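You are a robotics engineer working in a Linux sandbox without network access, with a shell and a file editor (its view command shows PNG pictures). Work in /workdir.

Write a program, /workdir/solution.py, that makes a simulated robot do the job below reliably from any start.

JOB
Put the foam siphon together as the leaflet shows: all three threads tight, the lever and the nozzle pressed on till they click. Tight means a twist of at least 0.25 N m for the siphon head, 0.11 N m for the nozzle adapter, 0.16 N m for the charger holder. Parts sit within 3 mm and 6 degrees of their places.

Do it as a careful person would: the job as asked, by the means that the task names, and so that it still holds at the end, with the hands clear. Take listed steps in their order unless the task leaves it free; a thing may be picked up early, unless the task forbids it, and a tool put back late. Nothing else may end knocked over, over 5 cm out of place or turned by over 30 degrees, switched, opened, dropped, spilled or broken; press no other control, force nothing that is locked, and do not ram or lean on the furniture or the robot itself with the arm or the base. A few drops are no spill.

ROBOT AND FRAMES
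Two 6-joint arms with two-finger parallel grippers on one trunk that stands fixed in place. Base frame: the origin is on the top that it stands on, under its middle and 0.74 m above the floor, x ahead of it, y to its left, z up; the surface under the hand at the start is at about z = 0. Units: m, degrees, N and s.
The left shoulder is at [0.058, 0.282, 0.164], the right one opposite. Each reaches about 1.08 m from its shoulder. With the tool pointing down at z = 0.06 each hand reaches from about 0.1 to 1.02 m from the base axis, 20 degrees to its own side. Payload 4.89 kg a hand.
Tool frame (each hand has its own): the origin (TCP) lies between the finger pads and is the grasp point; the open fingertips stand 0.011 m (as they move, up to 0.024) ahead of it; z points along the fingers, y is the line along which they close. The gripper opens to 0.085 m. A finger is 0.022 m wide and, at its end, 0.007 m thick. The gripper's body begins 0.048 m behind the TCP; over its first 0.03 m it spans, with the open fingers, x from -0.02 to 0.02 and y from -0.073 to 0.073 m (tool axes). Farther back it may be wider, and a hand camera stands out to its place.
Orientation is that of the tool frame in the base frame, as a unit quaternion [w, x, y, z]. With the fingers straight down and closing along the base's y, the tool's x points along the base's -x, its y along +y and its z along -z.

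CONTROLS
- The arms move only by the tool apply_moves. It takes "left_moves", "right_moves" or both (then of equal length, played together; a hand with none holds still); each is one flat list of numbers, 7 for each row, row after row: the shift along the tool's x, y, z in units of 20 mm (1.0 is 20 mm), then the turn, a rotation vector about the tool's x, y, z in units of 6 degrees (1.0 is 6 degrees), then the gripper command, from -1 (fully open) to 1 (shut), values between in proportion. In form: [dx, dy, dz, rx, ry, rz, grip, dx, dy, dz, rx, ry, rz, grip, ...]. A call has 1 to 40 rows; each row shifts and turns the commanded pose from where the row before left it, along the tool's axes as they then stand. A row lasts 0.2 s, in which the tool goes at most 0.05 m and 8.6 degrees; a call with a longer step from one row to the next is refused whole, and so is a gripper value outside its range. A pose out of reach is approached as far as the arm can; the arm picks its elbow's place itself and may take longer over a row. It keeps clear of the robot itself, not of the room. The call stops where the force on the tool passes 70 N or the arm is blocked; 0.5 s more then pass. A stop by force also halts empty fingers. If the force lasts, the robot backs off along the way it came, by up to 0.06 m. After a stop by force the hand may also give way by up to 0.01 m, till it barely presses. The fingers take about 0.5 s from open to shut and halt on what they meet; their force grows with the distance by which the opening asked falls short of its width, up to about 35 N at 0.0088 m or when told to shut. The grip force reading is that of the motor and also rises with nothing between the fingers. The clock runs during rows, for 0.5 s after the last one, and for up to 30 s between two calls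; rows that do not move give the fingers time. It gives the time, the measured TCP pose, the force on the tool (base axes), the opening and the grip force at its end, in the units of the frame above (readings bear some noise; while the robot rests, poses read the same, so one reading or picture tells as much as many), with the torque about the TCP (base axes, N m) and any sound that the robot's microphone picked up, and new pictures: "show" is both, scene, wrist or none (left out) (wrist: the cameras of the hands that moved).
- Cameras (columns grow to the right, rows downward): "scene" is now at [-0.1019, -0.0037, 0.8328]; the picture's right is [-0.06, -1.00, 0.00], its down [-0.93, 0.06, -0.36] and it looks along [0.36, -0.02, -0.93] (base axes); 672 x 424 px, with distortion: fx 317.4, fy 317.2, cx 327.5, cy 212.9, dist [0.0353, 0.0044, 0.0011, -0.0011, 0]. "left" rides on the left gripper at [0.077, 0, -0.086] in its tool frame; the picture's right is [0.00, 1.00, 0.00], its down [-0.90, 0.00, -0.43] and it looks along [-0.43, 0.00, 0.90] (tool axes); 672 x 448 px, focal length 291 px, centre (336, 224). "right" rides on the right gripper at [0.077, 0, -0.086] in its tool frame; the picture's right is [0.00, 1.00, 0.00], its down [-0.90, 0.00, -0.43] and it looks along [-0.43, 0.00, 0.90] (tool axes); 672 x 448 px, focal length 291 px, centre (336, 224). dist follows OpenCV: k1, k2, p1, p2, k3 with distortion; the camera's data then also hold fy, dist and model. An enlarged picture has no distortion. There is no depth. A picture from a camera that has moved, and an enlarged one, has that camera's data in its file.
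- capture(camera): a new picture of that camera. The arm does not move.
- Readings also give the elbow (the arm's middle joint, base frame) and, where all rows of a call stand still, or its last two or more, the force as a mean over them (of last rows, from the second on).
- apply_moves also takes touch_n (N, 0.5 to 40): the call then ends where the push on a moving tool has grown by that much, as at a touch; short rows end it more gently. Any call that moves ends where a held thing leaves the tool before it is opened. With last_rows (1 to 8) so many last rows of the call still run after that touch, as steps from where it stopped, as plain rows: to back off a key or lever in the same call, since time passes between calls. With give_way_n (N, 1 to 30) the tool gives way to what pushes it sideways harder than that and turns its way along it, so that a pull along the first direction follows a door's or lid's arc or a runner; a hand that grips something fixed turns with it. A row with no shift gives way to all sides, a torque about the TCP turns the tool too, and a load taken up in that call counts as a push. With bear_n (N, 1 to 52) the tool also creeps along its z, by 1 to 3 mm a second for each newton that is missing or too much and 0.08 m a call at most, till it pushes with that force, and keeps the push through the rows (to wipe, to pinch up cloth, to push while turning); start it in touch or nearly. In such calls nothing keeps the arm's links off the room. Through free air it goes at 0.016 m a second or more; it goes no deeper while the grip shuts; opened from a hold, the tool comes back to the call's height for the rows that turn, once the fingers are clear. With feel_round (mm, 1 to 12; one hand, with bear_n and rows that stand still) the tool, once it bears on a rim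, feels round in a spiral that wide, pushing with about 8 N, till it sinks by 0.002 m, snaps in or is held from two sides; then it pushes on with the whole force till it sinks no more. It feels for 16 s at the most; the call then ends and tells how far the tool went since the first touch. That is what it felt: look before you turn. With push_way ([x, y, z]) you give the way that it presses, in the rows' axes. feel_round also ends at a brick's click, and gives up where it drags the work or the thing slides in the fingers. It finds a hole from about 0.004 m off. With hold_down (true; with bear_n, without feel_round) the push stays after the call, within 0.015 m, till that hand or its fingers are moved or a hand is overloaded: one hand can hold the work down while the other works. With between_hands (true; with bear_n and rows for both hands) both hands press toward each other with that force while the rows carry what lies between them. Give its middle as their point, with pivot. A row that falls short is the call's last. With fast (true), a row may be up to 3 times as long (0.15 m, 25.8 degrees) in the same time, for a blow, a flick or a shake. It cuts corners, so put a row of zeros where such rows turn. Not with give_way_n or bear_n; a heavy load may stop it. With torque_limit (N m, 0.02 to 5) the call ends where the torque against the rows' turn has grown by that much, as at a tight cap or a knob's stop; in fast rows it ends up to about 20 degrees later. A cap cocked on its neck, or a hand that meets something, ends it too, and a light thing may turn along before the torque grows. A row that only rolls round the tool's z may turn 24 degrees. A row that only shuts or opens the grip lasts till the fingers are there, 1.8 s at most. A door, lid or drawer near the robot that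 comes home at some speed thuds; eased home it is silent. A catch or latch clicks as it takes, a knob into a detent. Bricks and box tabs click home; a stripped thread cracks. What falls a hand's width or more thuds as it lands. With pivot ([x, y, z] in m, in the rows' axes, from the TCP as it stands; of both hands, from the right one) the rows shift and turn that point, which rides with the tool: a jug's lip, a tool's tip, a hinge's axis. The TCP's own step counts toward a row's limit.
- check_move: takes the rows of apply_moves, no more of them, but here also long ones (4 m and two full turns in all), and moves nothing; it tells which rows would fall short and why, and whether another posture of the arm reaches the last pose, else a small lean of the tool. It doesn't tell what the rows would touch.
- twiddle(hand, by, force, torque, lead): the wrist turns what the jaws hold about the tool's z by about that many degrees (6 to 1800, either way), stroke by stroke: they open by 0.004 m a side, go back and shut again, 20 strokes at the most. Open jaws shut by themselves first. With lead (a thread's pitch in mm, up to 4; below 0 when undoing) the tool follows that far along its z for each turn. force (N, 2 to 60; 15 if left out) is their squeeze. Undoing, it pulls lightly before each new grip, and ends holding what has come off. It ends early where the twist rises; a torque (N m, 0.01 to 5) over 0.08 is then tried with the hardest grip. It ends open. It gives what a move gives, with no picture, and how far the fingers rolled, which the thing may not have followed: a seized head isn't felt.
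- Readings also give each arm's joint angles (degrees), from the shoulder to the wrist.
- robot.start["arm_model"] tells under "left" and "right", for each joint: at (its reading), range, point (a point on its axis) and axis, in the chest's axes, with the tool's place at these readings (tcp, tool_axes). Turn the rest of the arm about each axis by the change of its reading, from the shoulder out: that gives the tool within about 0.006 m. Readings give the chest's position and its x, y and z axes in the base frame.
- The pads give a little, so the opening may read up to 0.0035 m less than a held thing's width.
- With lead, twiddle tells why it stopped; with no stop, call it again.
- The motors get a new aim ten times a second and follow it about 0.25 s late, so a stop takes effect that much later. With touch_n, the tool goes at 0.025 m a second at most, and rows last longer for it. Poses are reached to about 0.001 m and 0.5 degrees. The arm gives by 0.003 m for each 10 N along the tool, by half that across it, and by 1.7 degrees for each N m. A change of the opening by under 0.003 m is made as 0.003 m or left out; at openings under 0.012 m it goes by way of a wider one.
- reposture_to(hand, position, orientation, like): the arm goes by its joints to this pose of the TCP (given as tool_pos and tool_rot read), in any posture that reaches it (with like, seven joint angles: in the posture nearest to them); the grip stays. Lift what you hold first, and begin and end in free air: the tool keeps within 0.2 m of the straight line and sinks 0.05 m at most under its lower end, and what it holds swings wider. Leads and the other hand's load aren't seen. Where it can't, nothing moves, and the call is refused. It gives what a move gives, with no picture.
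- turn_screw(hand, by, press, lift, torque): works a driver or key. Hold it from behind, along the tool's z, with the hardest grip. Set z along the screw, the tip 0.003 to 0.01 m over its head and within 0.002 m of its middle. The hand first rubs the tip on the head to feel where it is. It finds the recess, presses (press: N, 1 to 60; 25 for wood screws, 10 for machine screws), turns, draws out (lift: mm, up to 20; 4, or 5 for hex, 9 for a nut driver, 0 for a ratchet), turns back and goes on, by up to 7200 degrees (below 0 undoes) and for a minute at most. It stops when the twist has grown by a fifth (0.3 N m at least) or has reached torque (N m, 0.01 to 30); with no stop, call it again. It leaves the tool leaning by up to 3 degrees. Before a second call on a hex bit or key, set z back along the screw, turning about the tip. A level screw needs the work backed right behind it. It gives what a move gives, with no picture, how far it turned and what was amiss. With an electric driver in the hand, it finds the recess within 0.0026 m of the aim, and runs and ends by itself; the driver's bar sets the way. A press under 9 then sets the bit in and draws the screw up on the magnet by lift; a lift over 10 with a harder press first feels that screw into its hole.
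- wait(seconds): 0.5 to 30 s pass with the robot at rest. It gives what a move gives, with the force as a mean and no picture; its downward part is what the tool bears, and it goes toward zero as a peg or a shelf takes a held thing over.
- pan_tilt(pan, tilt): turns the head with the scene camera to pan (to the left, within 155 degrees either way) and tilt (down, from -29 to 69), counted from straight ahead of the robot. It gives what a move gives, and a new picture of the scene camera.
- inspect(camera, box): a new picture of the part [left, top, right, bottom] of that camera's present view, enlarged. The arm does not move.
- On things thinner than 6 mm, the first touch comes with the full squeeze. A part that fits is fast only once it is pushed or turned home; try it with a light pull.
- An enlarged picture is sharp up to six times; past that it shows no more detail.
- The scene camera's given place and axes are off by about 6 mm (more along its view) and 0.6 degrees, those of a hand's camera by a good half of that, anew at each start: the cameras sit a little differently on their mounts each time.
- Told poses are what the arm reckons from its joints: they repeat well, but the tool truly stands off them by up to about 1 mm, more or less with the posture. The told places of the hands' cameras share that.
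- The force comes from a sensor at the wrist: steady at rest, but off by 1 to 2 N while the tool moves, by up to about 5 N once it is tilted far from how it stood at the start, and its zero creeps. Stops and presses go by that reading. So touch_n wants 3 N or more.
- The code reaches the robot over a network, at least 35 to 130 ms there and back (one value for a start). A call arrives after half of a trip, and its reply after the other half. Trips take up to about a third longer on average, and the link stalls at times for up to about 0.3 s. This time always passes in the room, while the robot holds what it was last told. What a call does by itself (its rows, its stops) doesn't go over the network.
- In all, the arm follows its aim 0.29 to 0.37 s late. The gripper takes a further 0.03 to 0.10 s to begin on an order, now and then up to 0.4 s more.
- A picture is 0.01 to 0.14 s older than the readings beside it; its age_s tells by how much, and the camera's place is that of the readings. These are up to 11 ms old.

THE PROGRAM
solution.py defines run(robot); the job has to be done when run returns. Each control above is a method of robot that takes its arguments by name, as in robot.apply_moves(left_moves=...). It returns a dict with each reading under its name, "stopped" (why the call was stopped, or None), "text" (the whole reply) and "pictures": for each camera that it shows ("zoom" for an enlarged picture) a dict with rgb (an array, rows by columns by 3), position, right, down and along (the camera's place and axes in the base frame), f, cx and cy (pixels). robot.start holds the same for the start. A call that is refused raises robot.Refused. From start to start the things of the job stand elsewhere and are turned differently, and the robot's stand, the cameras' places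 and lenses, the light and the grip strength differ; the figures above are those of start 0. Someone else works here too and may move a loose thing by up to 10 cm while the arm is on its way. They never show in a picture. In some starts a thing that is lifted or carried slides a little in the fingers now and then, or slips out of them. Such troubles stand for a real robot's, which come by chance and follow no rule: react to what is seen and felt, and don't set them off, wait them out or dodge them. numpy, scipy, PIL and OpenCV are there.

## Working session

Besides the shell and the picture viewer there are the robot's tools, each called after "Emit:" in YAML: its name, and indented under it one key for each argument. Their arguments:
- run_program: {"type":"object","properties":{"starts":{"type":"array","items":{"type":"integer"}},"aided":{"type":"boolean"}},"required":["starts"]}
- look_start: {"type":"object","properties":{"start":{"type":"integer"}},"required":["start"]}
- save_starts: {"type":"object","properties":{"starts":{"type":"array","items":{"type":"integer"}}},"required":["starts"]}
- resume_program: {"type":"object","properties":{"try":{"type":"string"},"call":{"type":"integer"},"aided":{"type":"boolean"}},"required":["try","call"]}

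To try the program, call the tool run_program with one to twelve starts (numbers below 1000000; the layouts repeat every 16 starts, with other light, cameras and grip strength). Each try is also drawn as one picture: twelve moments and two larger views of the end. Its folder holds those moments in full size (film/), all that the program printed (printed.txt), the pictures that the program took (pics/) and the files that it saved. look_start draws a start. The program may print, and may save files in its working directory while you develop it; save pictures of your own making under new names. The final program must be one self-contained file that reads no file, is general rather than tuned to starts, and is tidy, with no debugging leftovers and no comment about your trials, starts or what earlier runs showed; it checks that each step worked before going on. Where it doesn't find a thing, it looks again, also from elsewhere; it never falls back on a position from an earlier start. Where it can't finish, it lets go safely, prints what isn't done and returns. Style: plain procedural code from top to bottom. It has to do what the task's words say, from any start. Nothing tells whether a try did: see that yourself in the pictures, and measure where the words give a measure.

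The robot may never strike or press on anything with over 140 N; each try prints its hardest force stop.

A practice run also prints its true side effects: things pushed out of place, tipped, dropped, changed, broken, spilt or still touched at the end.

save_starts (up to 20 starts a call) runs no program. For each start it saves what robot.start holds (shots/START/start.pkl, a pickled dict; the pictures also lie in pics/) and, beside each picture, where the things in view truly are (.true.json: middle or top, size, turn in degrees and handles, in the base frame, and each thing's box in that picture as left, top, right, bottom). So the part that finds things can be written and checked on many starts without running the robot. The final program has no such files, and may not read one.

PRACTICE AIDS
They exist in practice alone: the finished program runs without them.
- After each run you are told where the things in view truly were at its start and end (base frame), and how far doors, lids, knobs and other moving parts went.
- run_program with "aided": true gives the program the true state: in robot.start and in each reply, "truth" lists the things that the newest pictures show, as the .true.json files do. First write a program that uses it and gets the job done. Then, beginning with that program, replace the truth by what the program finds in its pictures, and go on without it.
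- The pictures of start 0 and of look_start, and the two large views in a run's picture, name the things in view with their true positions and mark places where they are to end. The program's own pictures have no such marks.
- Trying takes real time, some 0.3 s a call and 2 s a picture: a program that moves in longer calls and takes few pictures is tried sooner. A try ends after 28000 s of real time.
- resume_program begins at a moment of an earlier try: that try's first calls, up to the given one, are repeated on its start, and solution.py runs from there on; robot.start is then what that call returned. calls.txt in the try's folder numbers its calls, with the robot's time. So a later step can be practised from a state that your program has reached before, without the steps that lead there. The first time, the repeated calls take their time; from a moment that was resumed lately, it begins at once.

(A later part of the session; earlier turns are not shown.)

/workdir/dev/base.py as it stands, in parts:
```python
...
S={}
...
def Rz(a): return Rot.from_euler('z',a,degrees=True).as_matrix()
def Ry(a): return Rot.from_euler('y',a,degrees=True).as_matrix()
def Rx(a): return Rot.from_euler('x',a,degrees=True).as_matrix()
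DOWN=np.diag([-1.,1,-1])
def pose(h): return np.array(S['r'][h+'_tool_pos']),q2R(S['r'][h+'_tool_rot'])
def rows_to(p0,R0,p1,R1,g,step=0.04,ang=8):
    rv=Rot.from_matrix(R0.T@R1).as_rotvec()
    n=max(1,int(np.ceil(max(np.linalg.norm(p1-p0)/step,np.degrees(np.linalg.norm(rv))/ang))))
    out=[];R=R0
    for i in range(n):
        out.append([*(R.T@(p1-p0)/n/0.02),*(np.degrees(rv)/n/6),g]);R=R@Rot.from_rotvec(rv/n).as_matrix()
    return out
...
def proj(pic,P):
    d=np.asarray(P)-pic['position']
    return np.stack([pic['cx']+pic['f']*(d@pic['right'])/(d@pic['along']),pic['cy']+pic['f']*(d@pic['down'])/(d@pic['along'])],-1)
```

```bash
cd /workdir; cat >> dev/base.py <<'E'
SIDE={'left':1,'right':-1}
QMIN=np.array([-170,-95,2,-66,-170,-175.]);QMAX=np.array([170,112,164,273,170,175.])
def fk(h,q):
    s=SIDE[h]
    R=Rz(-s*q[0]); p=np.array([.06,s*.42,.164])
    R=R@Ry(q[1]); p=p+R@[0,0,.425]
    R=R@Ry(q[2]); p=p+R@[0,0,.392]
    R=R@Ry(-q[3]); p=p+R@[.1,-s*.134,0]
    R=R@Rx(s*(q[4]-90)); p=p+R@[0,0,-.242]
    return p,R@Rz(s*q[5])@DOWN
def ik(h,p,R):
    s=SIDE[h]
    w=np.asarray(p)-.242*R[:,2]-[.06,s*.42,.164]
    r=np.hypot(w[0],w[1])
    if r<.14: return None
    phi=np.degrees(np.arctan2(w[1],w[0])+np.arcsin(s*.134/r))
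    B=Rz(phi); w=B.T@w; z=B.T@R[:,2]
    a=np.degrees(np.arcsin(z[1])); th=np.degrees(np.arctan2(-z[0],-z[2]))
    w=w-Ry(th)@[.1,0,0]; d=np.hypot(w[0],w[2])
    c=(d*d-.425**2-.392**2)/(2*.425*.392)
    if abs(c)>1: return None
    q3=np.arccos(c); q2=np.degrees(np.arctan2(w[0],w[2])-np.arctan2(.392*np.sin(q3),.425+.392*c)); q3=np.degrees(q3)
    M=(B@Ry(th)@Rx(a)).T@R@DOWN
    q=np.array([(-s*phi+180)%360-180,q2,q3,q2+q3-th,90+s*a,s*np.degrees(np.arctan2(M[1,0],M[0,0]))])
    return q if np.all(q>QMIN) and np.all(q<QMAX) else None
def joints(h): return np.delete(S['r'][h+'_joint angles'],2)
def goj(robot,h,p,R,g=-1,**kw):
    q0=joints(h); q1=ik(h,p,R); assert q1 is not None
    p0,R0=pose(h); rows=[]; n=int(np.abs(q1-q0).max()/5)+1
    for i in range(1,n+1):
        p1,R1=fk(h,q0+(q1-q0)*i/n)
        rows+=rows_to(p0,R0,p1,R1,g); p0,R0=p1,R1
    for i in range(0,len(rows),40):
        S['r']=robot.apply_moves(**{h+'_moves':[float(v) for r in rows[i:i+40] for v in r]},**(kw if i+40>=len(rows) else {}))
    p2,R2=pose(h)
    if np.linalg.norm(p2-p)>.002 or S['r']['stopped']: print(h,'goj',np.round(p,4),'err',np.round(p2-p,4),round(np.degrees(Rot.from_matrix(R.T@R2).magnitude()),2),S['r']['stopped'],S['r'][h+'_joint angles'])
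    return S['r']
def zoom(robot,h,pic,P,half):
    c=proj(pic,P); d=(np.asarray(P)-pic['position'])@pic['along']; w=max(half*pic['f']/d,37.4)
    box=[c[0]-w*1.5,c[1]-w,c[0]+w*1.5,c[1]+w]
    box=[int(max(0,box[0])),int(max(0,box[1])),int(min(672,box[2])),int(min(448,box[3]))]
    return robot.inspect(camera=h,box=box)['pictures']['zoom']
E
cat dev/base.py > solution.py; cat >> solution.py <<'E'
def run(robot):
    S['r']=robot.start
    print(ik('left',*pose('left')),joints('left'),ik('right',*pose('right')),joints('right'))
    goj(robot,'left',[0.45,0.3,0.40],DOWN)
    goj(robot,'right',[0.33,-0.10,0.30],Rz(90)@DOWN)
    r=goj(robot,'left',[0.30,0.12,0.33],Rx(-65)@Rz(90)@DOWN,show='both')
    r=goj(robot,'right',[0.33,-0.10,0.30],DOWN)
    robot.capture(camera='left')
    r=goj(robot,'right',[0.33,-0.10,0.30],DOWN,g=1)
    r=goj(robot,'right',[0.33,-0.10,0.30],Rz(90)@DOWN,g=1)
    robot.capture(camera='left')
    r=goj(robot,'right',[0.45,-0.3,0.40],DOWN)
    r=goj(robot,'left',[0.30,0.12,0.33],Rz(-160)@Ry(-40)@DOWN,show='wrist')
E
```

```text
(no output)
```

Emit:
run_program:
  starts: [0]

```text
start 0: the program ran to its end; ended at 34 s after 11 calls; force stops 0; side effects: none; picture: runs/005_start0/film.png
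truly, at the start (base frame, m): siphon bottle middle [0.295, 0.043, 0.073], turned -170.0 degrees; infusion sieve middle [0.38, 0.203, 0.018], turned -84.0 degrees; head gasket middle [0.24, 0.15, 0.023], turned 90.0 degrees; piston valve middle [0.178, 0.19, 0.012], turned 179.0 degrees; gas charger middle [0.144, -0.162, 0.033], turned 38.0 degrees; siphon head middle [0.087, 0.148, 0.028], turned 38.0 degrees; nozzle adapter middle [0.205, -0.216, 0.011], turned 28.0 degrees; siphon lever middle [0.406, 0.116, 0.008], turned -36.0 degrees; charger holder middle [0.161, 0.053, 0.015], turned -117.0 degrees; foam nozzle middle [0.111, -0.018, 0.008], turned 63.0 degrees; siphon leaflet middle [0.587, 0.032, 0.133], turned -90.0 degrees; gun valve middle [0.347, -0.401, 0.029], turned 90.0 degrees
truly, at the end (base frame, m): siphon bottle middle [0.295, 0.043, 0.073], turned -170.0 degrees; infusion sieve middle [0.38, 0.203, 0.018], turned -84.0 degrees; head gasket middle [0.24, 0.15, 0.023], turned 90.0 degrees; piston valve middle [0.178, 0.19, 0.012], turned 179.0 degrees; gas charger middle [0.144, -0.162, 0.033], turned 38.0 degrees; siphon head middle [0.087, 0.148, 0.028], turned 38.0 degrees; nozzle adapter middle [0.205, -0.216, 0.011], turned 28.0 degrees; siphon lever middle [0.406, 0.116, 0.008], turned -36.0 degrees; charger holder middle [0.161, 0.053, 0.015], turned -117.0 degrees; foam nozzle middle [0.111, -0.018, 0.008], turned 63.0 degrees; sieve rack middle [0.28, 0.195, 0.017], turned -90.0 degrees; siphon leaflet middle [0.587, 0.032, 0.133], turned -90.0 degrees; gun valve middle [0.347, -0.401, 0.029], turned 90.0 degrees; charger rack middle [0.32, -0.138, 0.019], turned -123.0 degrees; gun valve middle [0.302, -0.401, 0.029], turned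 90.0 degrees; gun valve middle [0.347, -0.449, 0.029], turned 90.0 degrees
[ 1.01102895  9.76887958 85.81424451 95.58312409 90.          1.01102895] [ 1.   9.8 85.8 95.6 90.   1. ] [ 3.8669923  -5.1468967  86.44403248 81.29713579 90.          3.8669923 ] [ 3.9 -5.1 86.4 81.3 90.   3.9]
right goj [ 0.45 -0.3   0.4 ] err [-0.0019 -0.0009  0.0009] 0.62 None [-2.4, -14.2, 0.0, 94.5, 80.5, 89.8, -2.0]
```

```bash
cd /workdir; cat > dev/mont.py <<'E'
import sys,cv2,numpy as np
def mont(files,cols,out='/tmp/a.png',size=(672,448),gamma=1.0):
    ims=[]
    for f in files:
        im=cv2.imread(f) if isinstance(f,str) else f
        s=min(size[0]/im.shape[1],size[1]/im.shape[0]); im=cv2.resize(im,None,fx=s,fy=s,interpolation=cv2.INTER_AREA)
        c=np.zeros((size[1],size[0],3),np.uint8); c[:im.shape[0],:im.shape[1]]=im[:size[1],:size[0]]
        c=(255*(c/255.)**gamma).astype(np.uint8)
        if isinstance(f,str): cv2.putText(c,f.split('/')[-1][:-4],(4,14),0,0.5,(0,255,255),1)
        ims.append(c)
    while len(ims)%cols: ims.append(np.zeros_like(ims[0]))
    cv2.imwrite(out,np.vstack([np.hstack(ims[i:i+cols]) for i in range(0,len(ims),cols)]))
if __name__=='__main__':
    w=int(sys.argv[2]); mont(sys.argv[4:],int(sys.argv[1]),size=(w,w*2//3),gamma=float(sys.argv[3]))
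E
ls runs/005_start0/pics/*.png; python3 dev/mont.py 3 672 0.7 $(ls runs/005_start0/pics/*.png | tail -n +4)
```

```text
runs/005_start0/pics/000_left.png
runs/005_start0/pics/000_right.png
runs/005_start0/pics/000_scene.png
runs/005_start0/pics/004_left.png
runs/005_start0/pics/004_scene.png
runs/005_start0/pics/006_left.png
runs/005_start0/pics/010_left.png
runs/005_start0/pics/015_left.png
```

View /tmp/a.png

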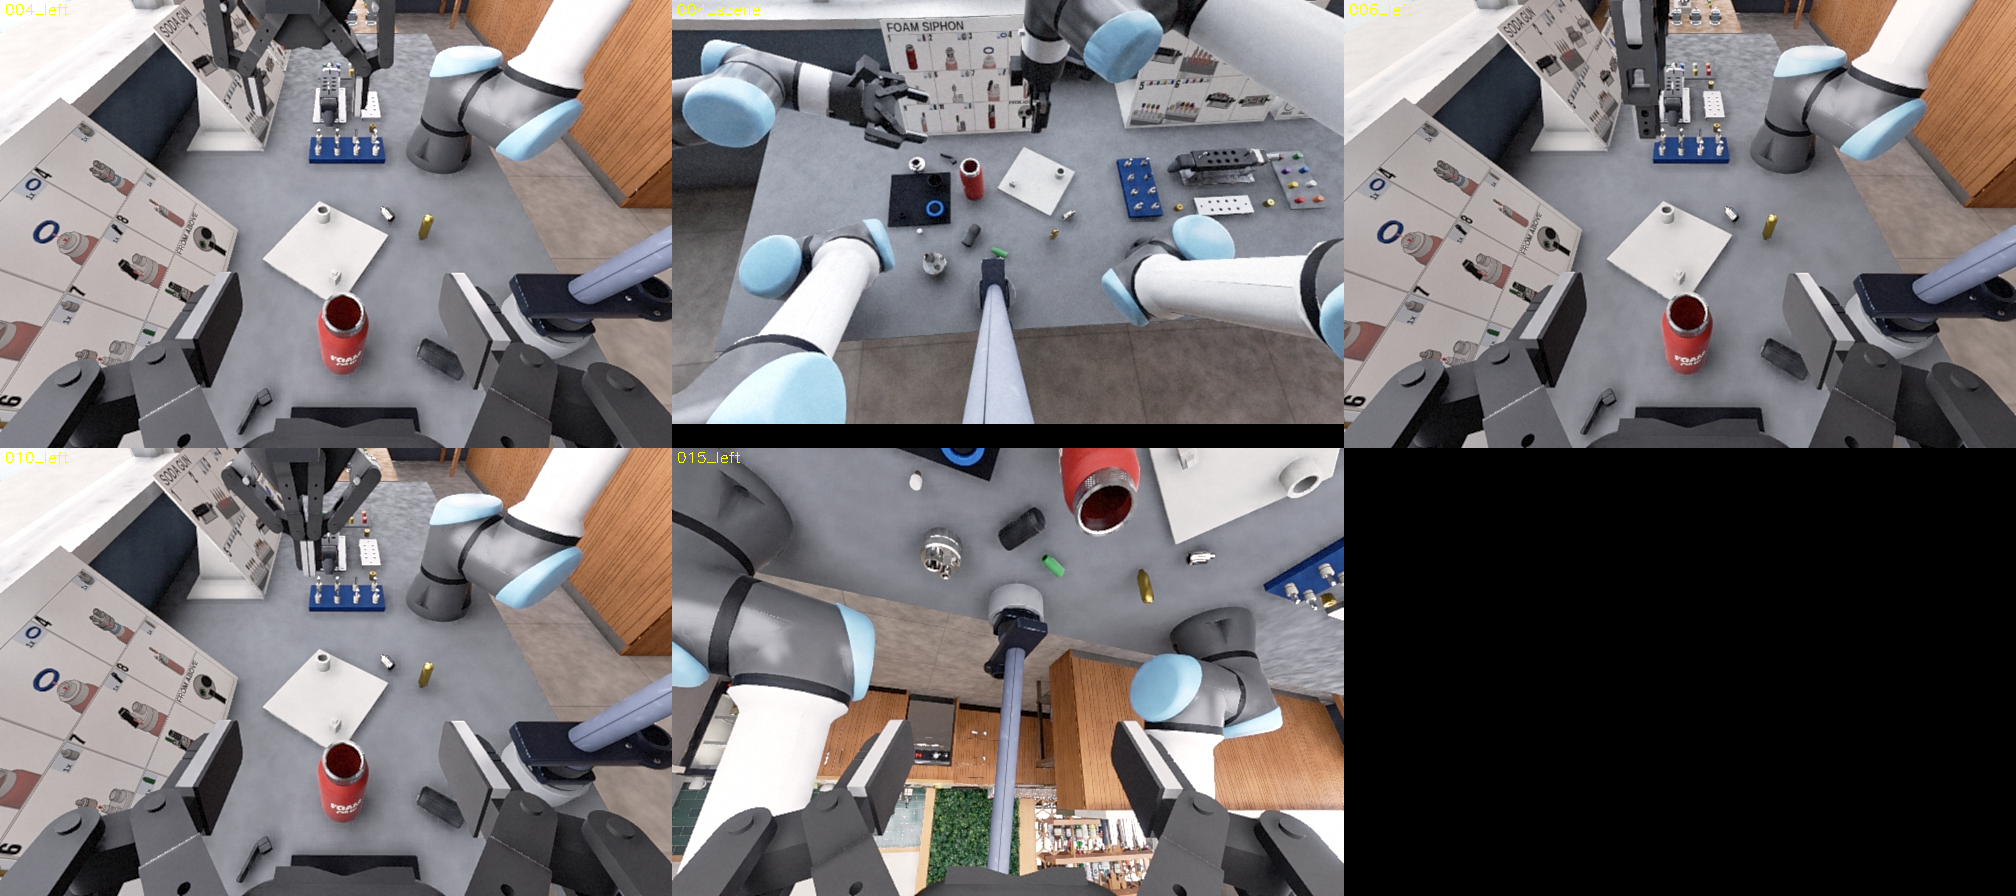

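```bash
cd /workdir; cat dev/base.py > solution.py; cat >> solution.py <<'E'
def run(robot):
    S['r']=robot.start
    T={t['name']:np.array(t['centre']) for t in robot.start['truth']}
    out={}
    goj(robot,'left',[0.45,0.3,0.40],DOWN)
    goj(robot,'right',[0.33,-0.15,0.25],Rz(90)@DOWN)
    r=goj(robot,'left',[0.33,0.12,0.38],Rx(-85)@Rz(90)@DOWN,show='wrist')
    out['g0']=(zoom(robot,'left',r['pictures']['left'],[0.33,-0.15,0.35],0.13),pose('right'))
    r=goj(robot,'right',[0.33,-0.15,0.25],DOWN)
    out['g1']=(zoom(robot,'left',S['r']['pictures'].get('left') or robot.capture(camera='left')['pictures']['left'],[0.33,-0.15,0.35],0.13),pose('right'))
    r=goj(robot,'right',[0.33,-0.15,0.25],DOWN,g=0.55)
    r=goj(robot,'right',[0.33,-0.15,0.25],Rz(-90)@DOWN,g=0.55)
    out['g2']=(zoom(robot,'left',robot.capture(camera='left')['pictures']['left'],[0.33,-0.15,0.30],0.07),pose('right'))
    r=goj(robot,'left',[0.42,0.35,0.40],DOWN)
    for h,names in (('right',['charger holder','foam nozzle','siphon head','piston valve','head gasket','siphon bottle','siphon lever','infusion sieve']),('left',['gas charger','nozzle adapter'])):
        for n in names:
            P=T[n].copy()
            if n=='siphon bottle': P[2]=0.13
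            z=0.19 if n!='siphon bottle' else 0.22
            cams=[]
            best=[]
            for yaw in (90,135,45,180,225,270,0,315):
                R=Rz(yaw*(1 if h=='right' else -1))@DOWN
                for off,k in ((0.0,'top'),(z+0.086-P[2],'side')):
                    c=P+R[:,0]*off*1.15; p=c-R[:,0]*0.077; p[2]=z
                    q=ik(h,p,R)
                    if q is None or q[2]>140 or p[0]>0.44 or min(p[0],c[0])<0.12 or np.hypot(c[0]-.06,c[1]-SIDE[h]*.42)<.3 or np.hypot(c[0]-.06,c[1]+SIDE[h]*.42)<.26: continue
                    best.append((k,p,R))
            tops=[b for b in best if b[0]=='top'][:1]; sides=[b for b in best if b[0]=='side'][:3]
            for i,(k,p,R) in enumerate(tops+sides):
                goj(robot,h,[*p[:2],p[2]],R,show='wrist')
                pic=S['r']['pictures'][h]
                out[n,i]=(zoom(robot,h,pic,P,0.03 if n in('siphon head','gas charger','charger holder','siphon bottle') else 0.02),P)
        goj(robot,h,[0.42,0.35*SIDE[h],0.40],DOWN)
    pickle.dump(out,open('out.pkl','wb'))
E
```

```text
(no output)
```

Emit:
run_program:
  starts: [0]
  aided: true

```text
start 0: the program ran to its end; ended at 154 s after 82 calls; force stops 0; side effects: none; picture: runs/006_start0/film.png
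truly, at the start (base frame, m): siphon bottle middle [0.295, 0.043, 0.073], turned -170.0 degrees; infusion sieve middle [0.38, 0.203, 0.018], turned -84.0 degrees; head gasket middle [0.24, 0.15, 0.023], turned 90.0 degrees; piston valve middle [0.178, 0.19, 0.012], turned 179.0 degrees; gas charger middle [0.144, -0.162, 0.033], turned 38.0 degrees; siphon head middle [0.087, 0.148, 0.028], turned 38.0 degrees; nozzle adapter middle [0.205, -0.216, 0.011], turned 28.0 degrees; siphon lever middle [0.406, 0.116, 0.008], turned -36.0 degrees; charger holder middle [0.161, 0.053, 0.015], turned -117.0 degrees; foam nozzle middle [0.111, -0.018, 0.008], turned 63.0 degrees; siphon leaflet middle [0.587, 0.032, 0.133], turned -90.0 degrees; gun valve middle [0.347, -0.401, 0.029], turned 90.0 degrees
truly, at the end (base frame, m): siphon bottle middle [0.295, 0.043, 0.073], turned -170.0 degrees; infusion sieve middle [0.38, 0.203, 0.018], turned -84.0 degrees; head gasket middle [0.24, 0.15, 0.023], turned 90.0 degrees; piston valve middle [0.178, 0.19, 0.012], turned 179.0 degrees; gas charger middle [0.144, -0.162, 0.033], turned 38.0 degrees; siphon head middle [0.087, 0.148, 0.028], turned 38.0 degrees; nozzle adapter middle [0.205, -0.216, 0.011], turned 28.0 degrees; siphon lever middle [0.406, 0.116, 0.008], turned -36.0 degrees; charger holder middle [0.161, 0.053, 0.015], turned -117.0 degrees; foam nozzle middle [0.111, -0.018, 0.008], turned 63.0 degrees; gun valve middle [0.347, -0.401, 0.029], turned 90.0 degrees; gun valve middle [0.347, -0.449, 0.029], turned 90.0 degrees; gun valve middle [0.302, -0.401, 0.029], turned 90.0 degrees; gun valve middle [0.302, -0.449, 0.029], turned 90.0 degrees; gun valve middle [0.257, -0.401, 0.029], turned 90.0 degrees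; gun valve middle [0.257, -0.449, 0.029], turned 90.0 degrees
right goj [0.3913 0.3013 0.19  ] err [ 0.0197 -0.0683  0.0132] 21.35 None [51.4, 34.9, 0.0, 65.0, 99.9, 90.3, -152.3]
right goj [0.406  0.3472 0.19  ] err [-0.0176 -0.1067  0.0461] 42.2 None [53.0, 33.8, 0.0, 61.9, 95.4, 89.8, 100.8]
right goj [0.38 0.28 0.19] err [ 0.0085 -0.0396  0.0463] 137.65 None [53.0, 33.7, 0.0, 62.0, 95.5, 89.8, 100.7]
right goj [ 0.42 -0.35  0.4 ] err [ 0.0007 -0.0009 -0.0024] 0.34 None [-10.7, -19.6, 0.0, 98.5, 78.8, 89.7, -10.7]
left goj [ 0.144 -0.239  0.19 ] err [0.054  0.0251 0.0202] 5.93 None [66.0, 21.8, 0.0, 83.9, 105.7, 90.4, -18.1]
left goj [0.42 0.35 0.4 ] err [ 0.001   0.0015 -0.0025] 0.53 None [-10.9, -19.5, 0.0, 98.4, 78.7, 89.6, -11.1]
```

```bash
cd /workdir; python3 -c "
import pickle,sys; sys.path.insert(0,'dev')
from mont import *
o=pickle.load(open('runs/006_start0/out.pkl','rb'))
print(list(o.keys()))
mont([o[k][0]['rgb'][:,:,::-1] for k in ('g0','g1','g2')],3,'/tmp/a.png',gamma=0.6)
ks=[k for k in o if isinstance(k,tuple)]
mont([o[k][0]['rgb'][:,:,::-1] for k in ks[:16]],4,'/tmp/b.png',size=(480,320),gamma=0.8)
mont([o[k][0]['rgb'][:,:,::-1] for k in ks[16:]],4,'/tmp/c.png',size=(480,320),gamma=0.8)
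"
```

```text
['g0', 'g1', 'g2', ('charger holder', 0), ('charger holder', 1), ('charger holder', 2), ('charger holder', 3), ('foam nozzle', 0), ('foam nozzle', 1), ('foam nozzle', 2), ('siphon head', 0), ('siphon head', 1), ('piston valve', 0), ('piston valve', 1), ('piston valve', 2), ('head gasket', 0), ('head gasket', 1), ('head gasket', 2), ('head gasket', 3), ('siphon bottle', 0), ('siphon bottle', 1), ('siphon bottle', 2), ('siphon bottle', 3), ('siphon lever', 0), ('siphon lever', 1), ('siphon lever', 2), ('siphon lever', 3), ('infusion sieve', 0), ('infusion sieve', 1), ('infusion sieve', 2), ('gas charger', 0), ('gas charger', 1), ('gas charger', 2), ('gas charger', 3), ('nozzle adapter', 0), ('nozzle adapter', 1), ('nozzle adapter', 2)]
```

View /tmp/a.png

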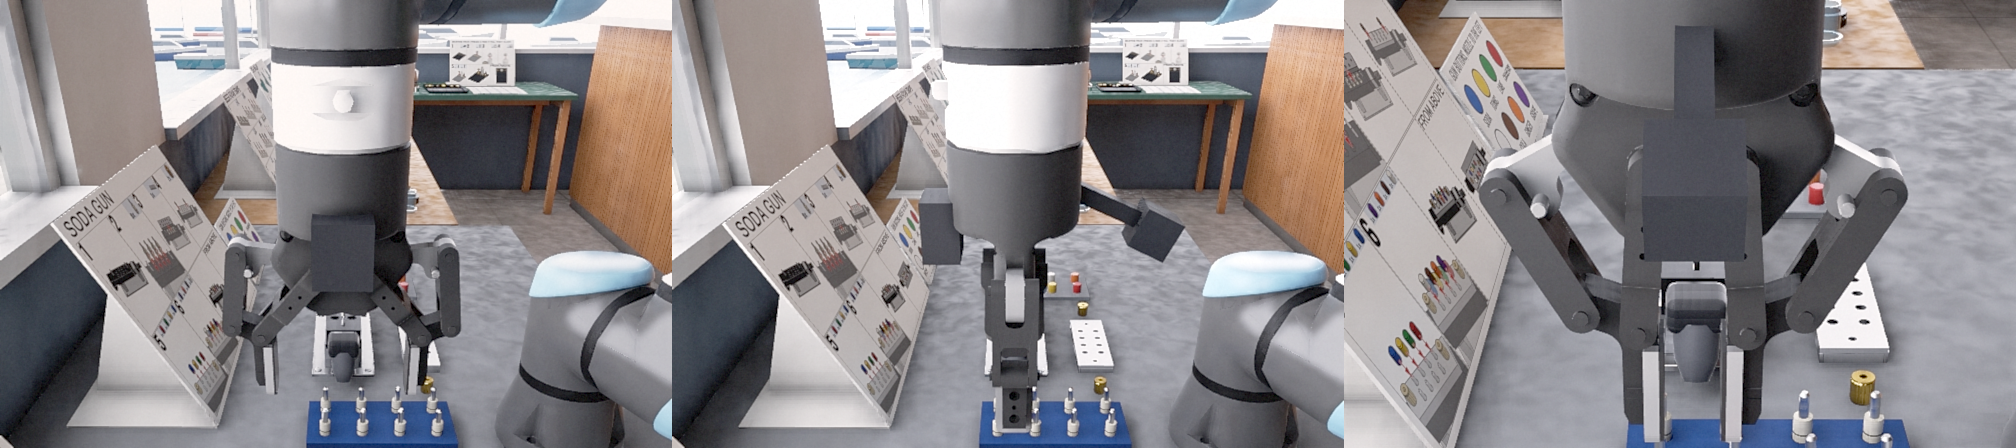

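View /tmp/b.png

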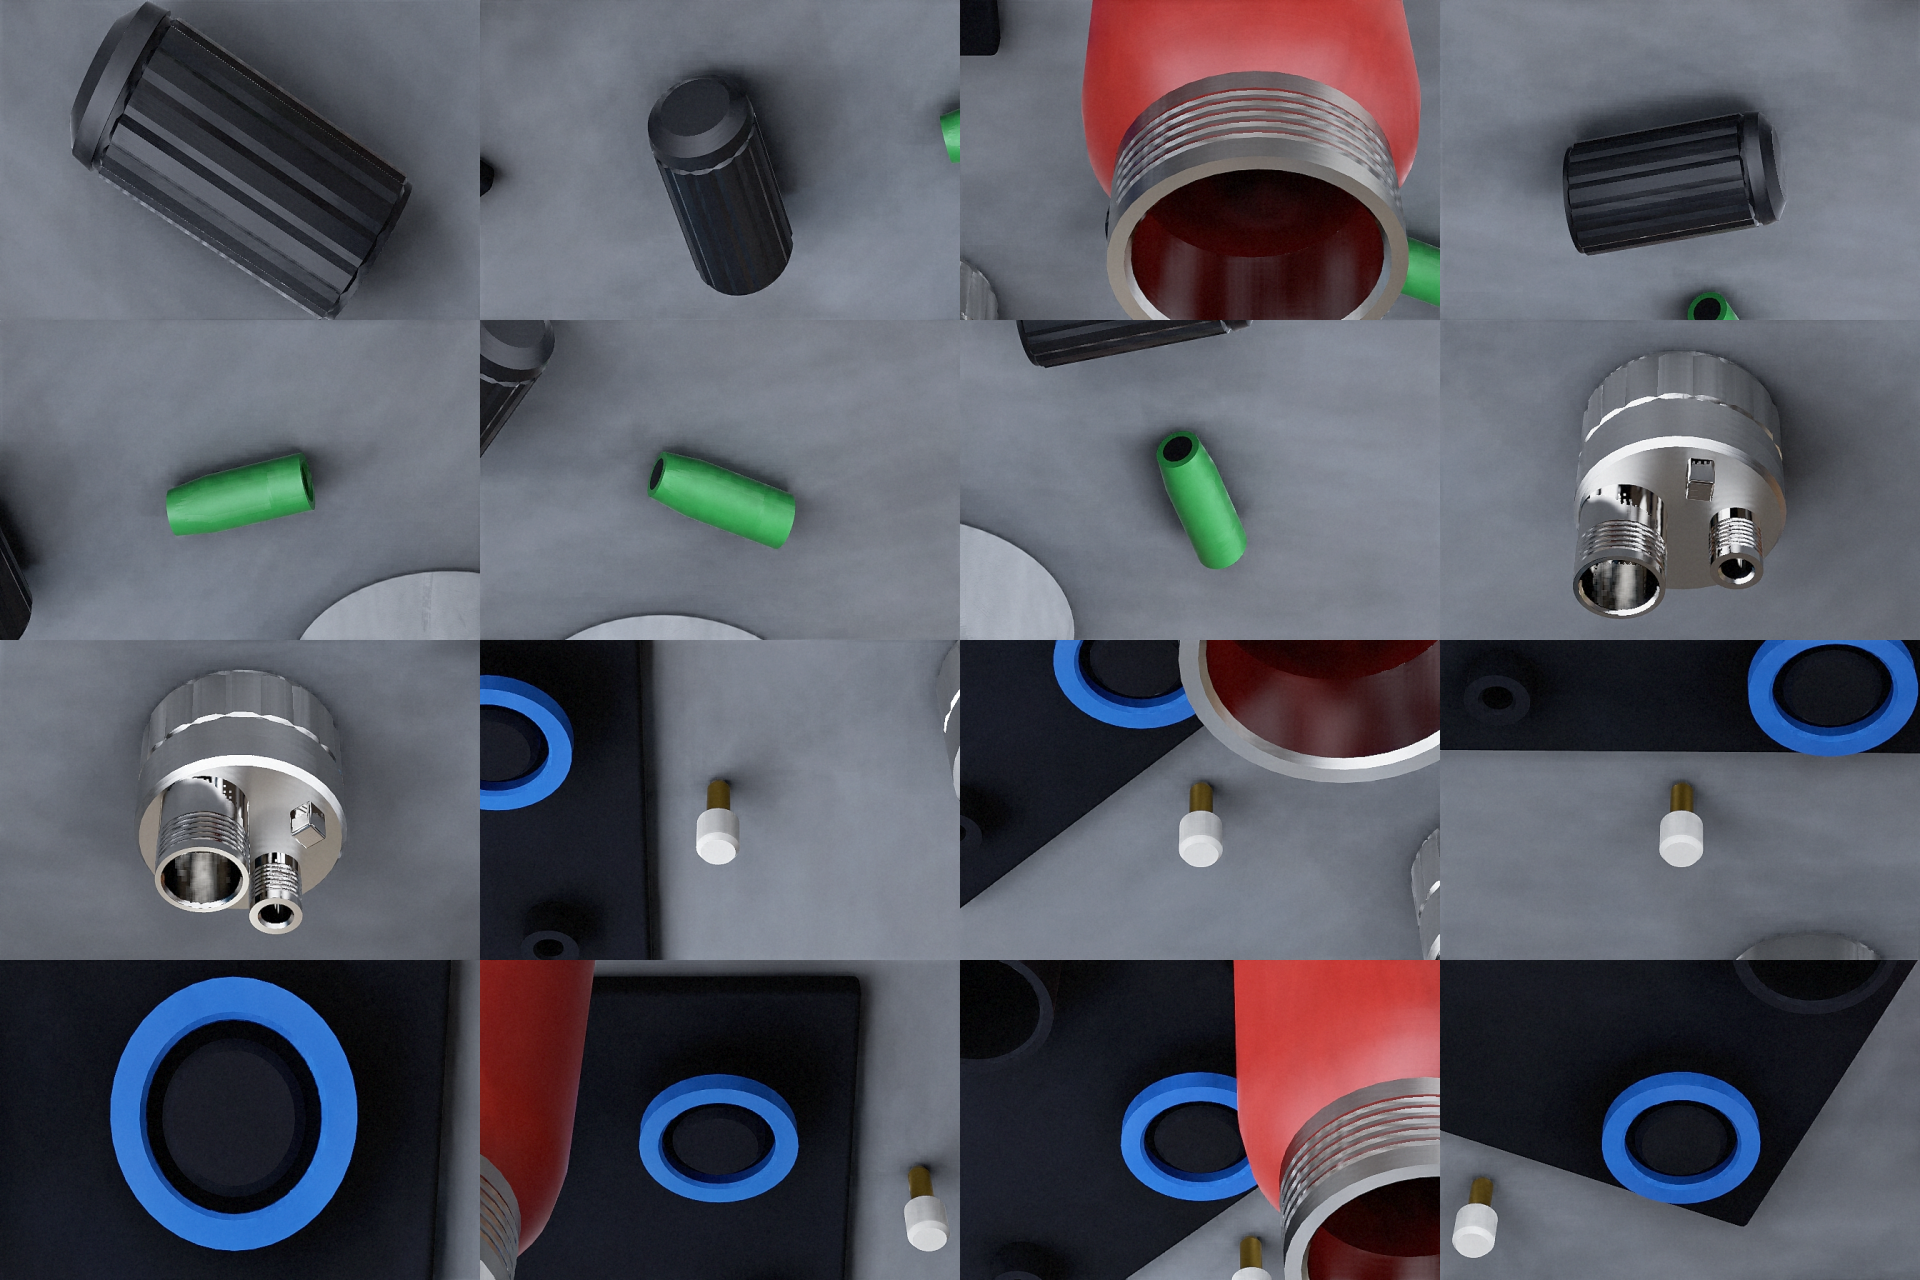

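View /tmp/c.png

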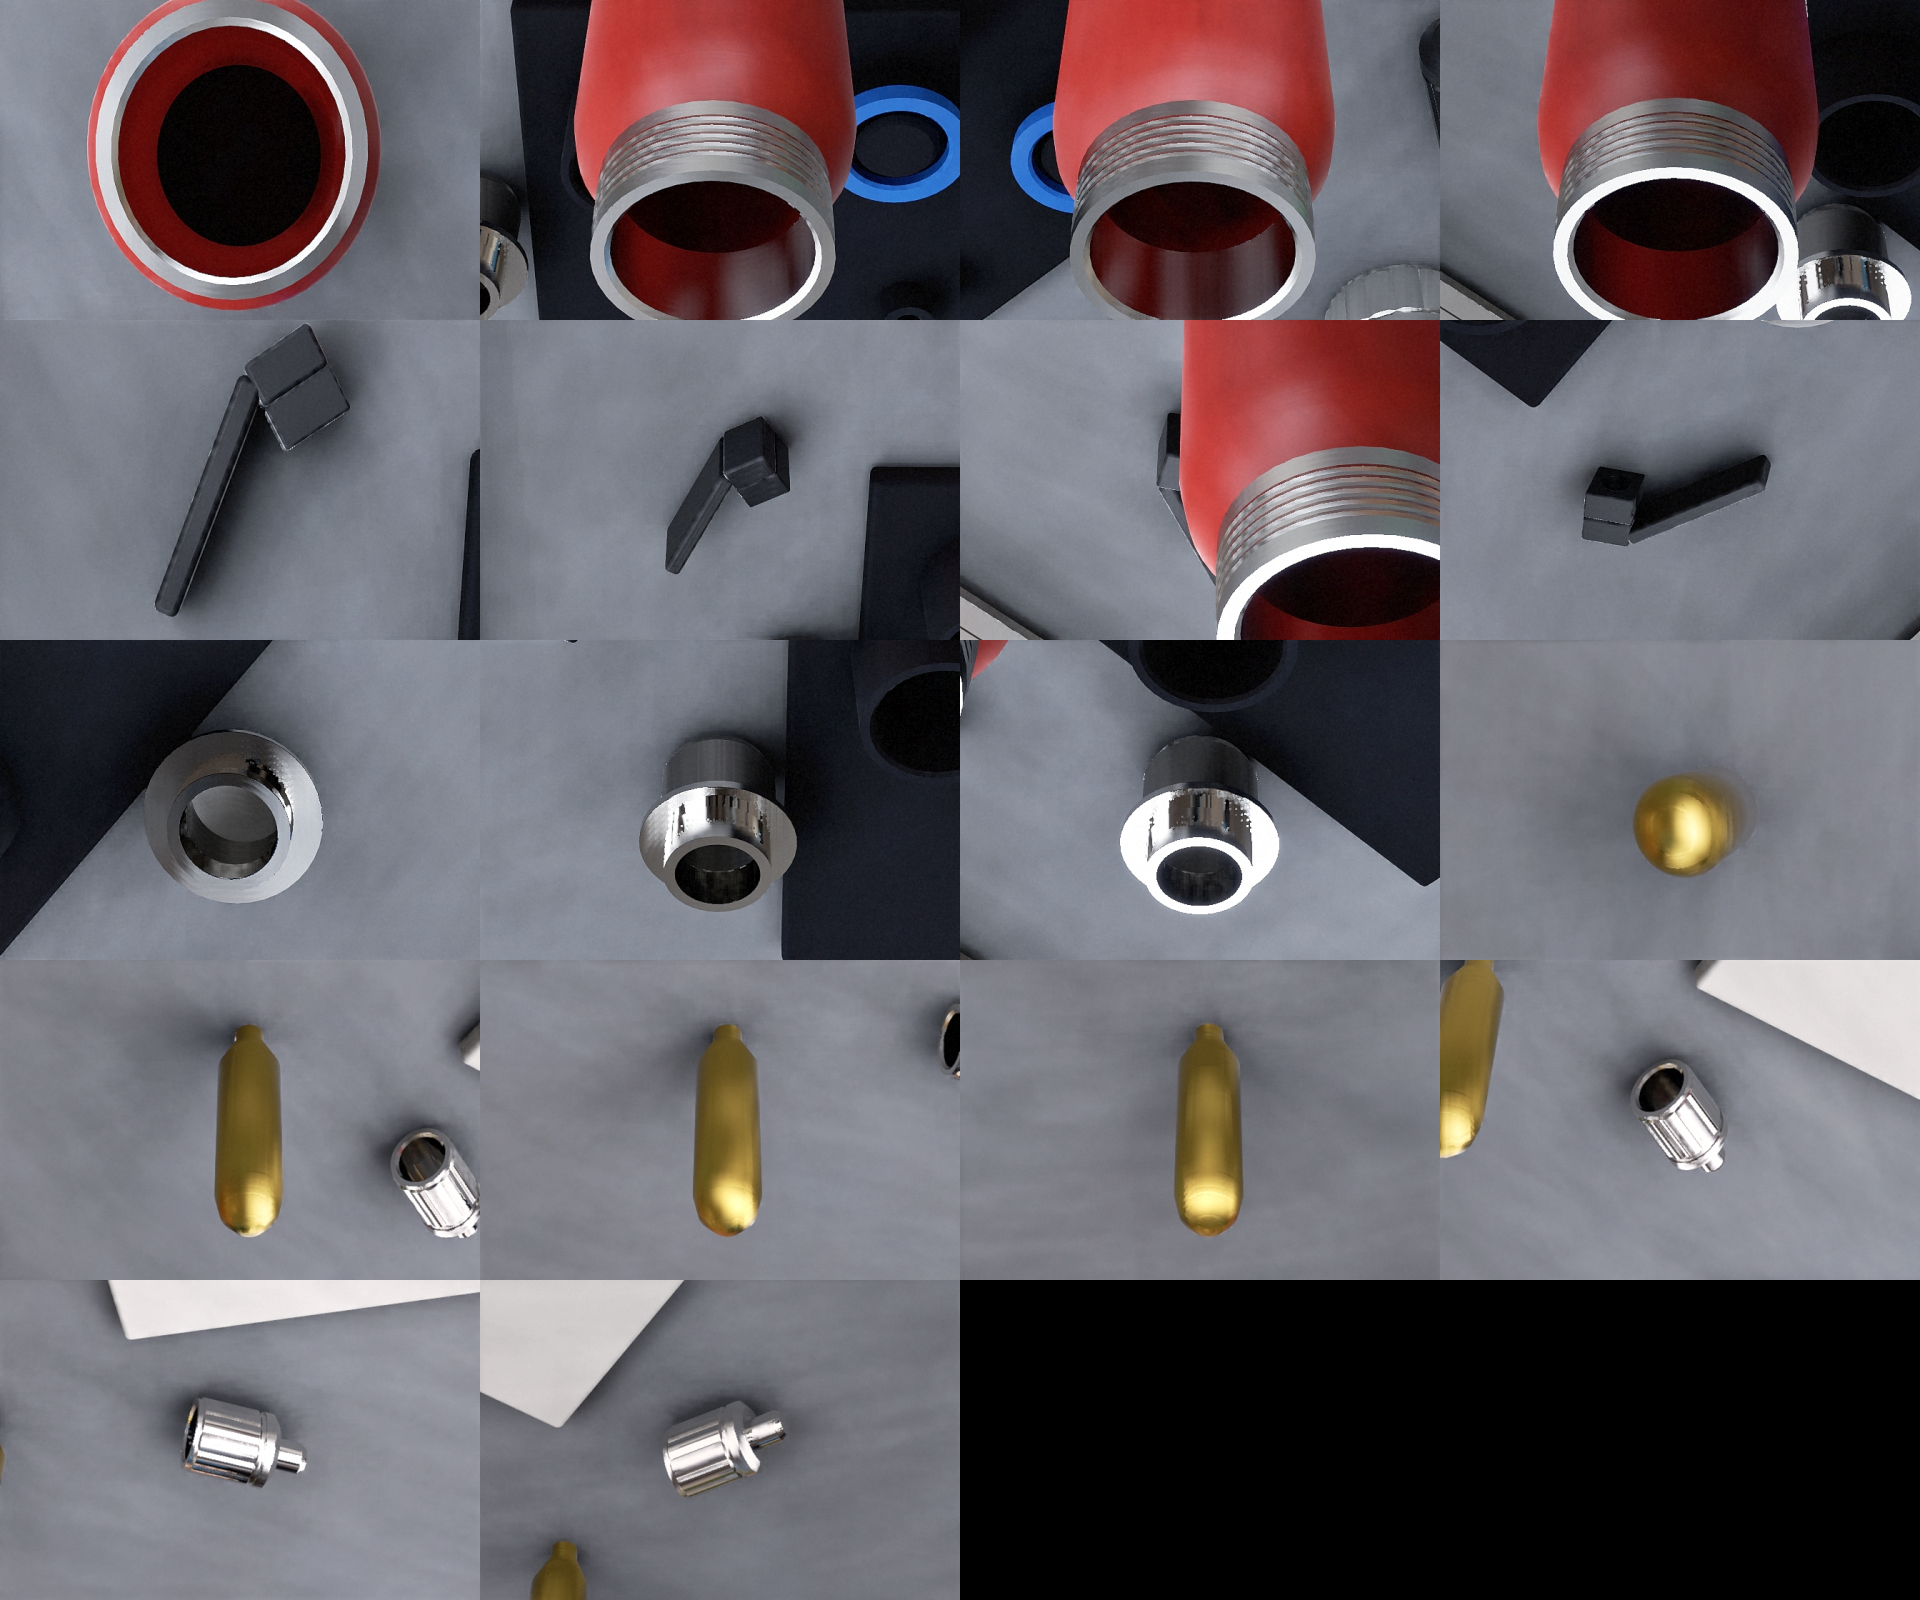

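```bash
cd /workdir
cat > dev/p0_head.py <<'E'
"""Put the foam siphon together with two arms and their hand cameras."""
import itertools
from types import SimpleNamespace

import cv2
import numpy as np
from scipy.optimize import least_squares
from scipy.spatial.distance import cdist
from scipy.spatial.transform import Rotation

HANDS = ("left", "right")
SIDE = {"left": 1, "right": -1}
OTHER = {"left": "right", "right": "left"}
UP = np.array([0.0, 0.0, 1.0])
FULL_OPENING = 0.085

# All that is known at present about the robot and the things on the table.
W = SimpleNamespace()


class Trouble(Exception):
    """A step did not work out."""


# ---------------------------------------------------------------- poses (4 x 4 matrices)

def turn(axis, degrees):
    c, s = np.cos(np.radians(degrees)), np.sin(np.radians(degrees))
    i, j = {"x": (1, 2), "y": (2, 0), "z": (0, 1)}[axis]
    pose = np.eye(4)
    pose[i, i], pose[i, j], pose[j, i], pose[j, j] = c, -s, s, c
    return pose


def shift(x, y, z):
    pose = np.eye(4)
    pose[:3, 3] = x, y, z
    return pose


def twist(vector):
    """The pose for a shift (m) followed by a rotation vector (rad)."""
    pose = shift(*vector[:3])
    pose[:3, :3] = cv2.Rodrigues(np.array(vector[3:], float))[0]
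    return pose


def untwist(pose):
    return np.r_[pose[:3, 3], Rotation.from_matrix(pose[:3, :3]).as_rotvec()]


def inverse(pose):
    result = np.eye(4)
    result[:3, :3] = pose[:3, :3].T
    result[:3, 3] = -pose[:3, :3].T @ pose[:3, 3]
    return result


def apply(pose, points):
    return np.asarray(points) @ pose[:3, :3].T + pose[:3, 3]


def unit(vectors):
    return vectors / (np.linalg.norm(vectors, axis=-1, keepdims=True) + 1e-12)


def angle(a, b):
    return float(np.degrees(np.arccos(np.clip(unit(a) @ unit(b), -1, 1))))


def heading(vector):
    return float(np.degrees(np.arctan2(vector[1], vector[0])))


def raised(pose, height):
    return shift(0, 0, height) @ pose


def between(a, b, share):
    """The pose that share of the straight way from a to b."""
    return a @ twist(share * untwist(inverse(a) @ b))


DOWN = turn("y", 180)


E
cat > dev/p2_arm.py <<'E'
# ---------------------------------------------------------------- the arms

LOWEST = np.array([-165.0, -90, 8, -62, 8, -171])
HIGHEST = np.array([165.0, 105, 160, 268, 165, 171])
UPPER_ARM, FOREARM, WRIST_ASIDE, WRIST_AHEAD, WRIST_TO_TCP = 0.425, 0.392, 0.134, 0.1, 0.242


def shoulder(hand):
    return np.array([0.06, SIDE[hand] * 0.42, 0.164])


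def link_frames(hand, q):
    s = SIDE[hand]
    base = shift(*shoulder(hand)) @ turn("z", -s * q[0])
    upper = base @ turn("y", q[1])
    fore = upper @ shift(0, 0, UPPER_ARM) @ turn("y", q[2])
    wrist = fore @ shift(0, -s * WRIST_ASIDE, FOREARM) @ turn("y", -q[3])
    flange = wrist @ shift(WRIST_AHEAD, 0, 0) @ turn("x", s * (q[4] - 90))
    return base, upper, fore, wrist, flange @ shift(0, 0, -WRIST_TO_TCP) @ turn("z", s * q[5]) @ DOWN


def joints_for(hand, tool):
    """The joint angles for a pose of the tool with the elbow up, or None if it is out of reach."""
    s = SIDE[hand]
    wrist = tool[:3, 3] - WRIST_TO_TCP * tool[:3, 2] - shoulder(hand)
    reach = np.hypot(wrist[0], wrist[1])
    if reach < WRIST_ASIDE + 0.02:
        return None
    pan = (heading(wrist) + np.degrees(np.arcsin(s * WRIST_ASIDE / reach)) + 180) % 360 - 180
    local = turn("z", -pan) @ tool
    roll = np.degrees(np.arcsin(np.clip(local[1, 2], -1, 1)))
    pitch = np.degrees(np.arctan2(-local[0, 2], -local[2, 2]))
    x, _, z = apply(turn("z", -pan), wrist) - WRIST_AHEAD * turn("y", pitch)[:3, 0]
    cosine = (x * x + z * z - UPPER_ARM ** 2 - FOREARM ** 2) / (2 * UPPER_ARM * FOREARM)
    if abs(cosine) > 1:
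        return None
    elbow = np.arccos(cosine)
    lift = np.degrees(np.arctan2(x, z) - np.arctan2(FOREARM * np.sin(elbow), UPPER_ARM + FOREARM * cosine))
    spin = heading((turn("x", -roll) @ turn("y", -pitch) @ local @ DOWN)[:3, 0])
    elbow = np.degrees(elbow)
    q = np.array([-s * pan, lift, elbow, lift + elbow - pitch, 90 + s * roll, s * spin])
    return q if np.all(q > LOWEST) and np.all(q < HIGHEST) else None


def arm_rods(hand, q):
    """The links as rounded rods (both ends, radius), from the foot to the gripper's body; and the tool."""
    s = SIDE[hand]
    base, upper, fore, wrist, tool = link_frames(hand, q)
    rods = [(base, (0, 0, -0.16), (0, 0, -0.1), 0.075),
            (base, (0, 0, -0.1), (0, 0, 0.02), 0.062),
            (upper, (0, -s * 0.04, 0), (0, -s * 0.16, 0), 0.064),
            (upper, (0, -s * 0.138, 0), (0, -s * 0.138, UPPER_ARM), 0.052),
            (fore, (0, -s * 0.155, 0), (0, -s * 0.025, 0), 0.062),
            (fore, (0, -s * 0.007, 0), (0, -s * 0.007, FOREARM), 0.042),
            (wrist, (0, s * 0.147, 0), (0, s * 0.01, 0), 0.043),
            (wrist, (-0.015, 0, 0), (0.1, 0, 0), 0.043),
            (tool, (0, 0, -0.262), (0, 0, -0.105), 0.042)]
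    ends = np.array([apply(frame, [a, b]) for frame, a, b, _ in rods])
    return ends, np.array([rod[3] for rod in rods]), tool


def fingertip(opening):
    """How far the fingertips stand ahead of the TCP."""
    return np.sqrt(0.0572 ** 2 - (opening / 2 - 0.005) ** 2) - 0.0325


def hand_boxes(opening):
    """Fingers, linkage, palm and camera as boxes (low corner, high corner) in the tool frame."""
    tip, y = fingertip(opening), opening / 2
    finger = [[(-0.011, y, tip - 0.038), (0.011, y + 0.007, tip)],
              [(-0.011, y + 0.007, tip - 0.040), (0.011, y + 0.014, tip - 0.005)],
              [(-0.019, y, tip - 0.056), (0.019, y + 0.032, tip - 0.038)],
              [(-0.014, 0, -0.092), (0.014, 0.062 + 0.14 * opening, tip - 0.056)]]
    mirrored = [[(a[0], -b[1], a[2]), (b[0], -a[1], b[2])] for a, b in finger]
    return np.array(finger + mirrored + [[(-0.020, -0.043, -0.1), (0.020, 0.043, -0.048)],
                                         [(-0.038, -0.028, -0.1), (0.038, 0.028, -0.078)],
                                         [(-0.059, -0.019, -0.125), (-0.036, 0.019, -0.078)],
                                         [(0.036, -0.014, -0.122), (0.099, 0.014, -0.078)]])


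def rod_balls(a, b, radius):
    """A rod as balls (x, y, z, radius)."""
    count = int(np.linalg.norm(np.subtract(b, a)) / (0.6 * radius)) + 2
    return np.c_[np.linspace(a, b, count), np.full(count, radius)]


def box_balls(low, high, radius):
    """A box as balls that about fill it."""
    low, high = np.array(low, float), np.array(high, float)
    radius = min(radius, (high - low).min() / 2)
    ticks = [np.linspace(a + 0.7 * radius, b - 0.7 * radius, max(1, round((b - a) / (1.6 * radius))))
             if b - a > 2.4 * radius else [(a + b) / 2] for a, b in zip(low, high)]
    return np.array([(*point, 1.15 * radius) for point in itertools.product(*ticks)])


def moved(pose, balls):
    return np.c_[apply(pose, balls[:, :3]), balls[:, 3]]


def arm_balls(hand, q, opening):
    ends, radii, tool = arm_rods(hand, q)
    links = [rod_balls(a, b, radius) for (a, b), radius in zip(ends, radii)]
    return np.vstack(links + [moved(tool, box_balls(*box, 0.014)) for box in hand_boxes(opening)])


def gap_to_rods(ends, radii, balls):
    along = ends[:, 1] - ends[:, 0]
    offset = balls[None, :, :3] - ends[:, None, 0]
    share = np.clip(np.einsum("rbi,ri->rb", offset, along) / (along ** 2).sum(1)[:, None], 0, 1)
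    offset = offset - share[..., None] * along[:, None]
    return np.sqrt(np.einsum("rbi,rbi->rb", offset, offset)) - radii[:, None] - balls[:, 3]


def gap_to_boxes(boxes, tool, balls):
    local = apply(inverse(tool), balls[:, :3])[None]
    outside = np.maximum(np.maximum(boxes[:, None, 0] - local, local - boxes[:, None, 1]), 0)
    return np.sqrt(np.einsum("rbi,rbi->rb", outside, outside)) - balls[:, 3]


MAST = np.vstack([box_balls((-0.045, -0.045, 0), (0.045, 0.045, 0.1), 0.025),
                  box_balls((-0.13, -0.033, 0.085), (0.06, 0.033, 0.135), 0.016),
                  rod_balls((0, 0, 0.12), (-0.15, 0, 0.78), 0.028),
                  [(-0.14, 0, 0.82, 0.09)]])


E
cat > /tmp/t.py <<'E'
import pickle,sys
exec(open('dev/p0_head.py').read()); exec(open('dev/p2_arm.py').read())
def tool(p,R):
    T=shift(*p); T[:3,:3]=R; return T
def proj(pic,P):
    d=np.asarray(P)-pic['position']
    return np.stack([pic['cx']+pic['f']*(d@pic['right'])/(d@pic['along']),pic['cy']+pic['f']*(d@pic['down'])/(d@pic['along'])],-1),d@pic['along']
o=pickle.load(open('runs/006_start0/out.pkl','rb')); ims=[]
for k,w in(('g0',.085),('g1',.085),('g2',.019)):
    pic,(p,R)=o[k]; im=(255*(pic['rgb'][:,:,::-1]/255)**.6).astype('uint8').copy(); T=tool(p,R)
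    for lo,hi in hand_boxes(w):
        C=np.array(list(itertools.product(*zip(lo,hi)))); u=proj(pic,apply(T,C))[0]
        for i,j in itertools.combinations(range(8),2):
            if (i^j) in(1,2,4): cv2.line(im,tuple(u[i].astype(int)),tuple(u[j].astype(int)),(0,0,255),1)
    ims.append(im)
import json
for n in('015_left','010_left','000_scene'):
    pic={k:np.array(v) if isinstance(v,list) else v for k,v in json.load(open(f'runs/005_start0/pics/{n}.json')).items()}
    im=cv2.imread(f'runs/005_start0/pics/{n}.png'); im=(255*(im/255)**.6).astype('uint8')
    B=MAST
    if n=='000_scene': B=np.vstack([B,arm_balls('left',[1,9.8,85.8,95.6,90,1],.085),arm_balls('right',[3.9,-5.1,86.4,81.3,90,3.9],.085)])
    u,d=proj(pic,B[:,:3]); m=np.zeros(im.shape[:2],'uint8')
    for a,b,r in zip(u,d,B[:,3]):
        if b>.1: cv2.circle(m,tuple(a.astype(int)),int(r*pic['f']/b),255,-1)
    im[cv2.Canny(m,50,50)>0]=(0,0,255); ims.append(im)
sys.path.insert(0,'dev'); from mont import mont; mont(ims,3)
E
python3 /tmp/t.py
```

```text
(no output)
```

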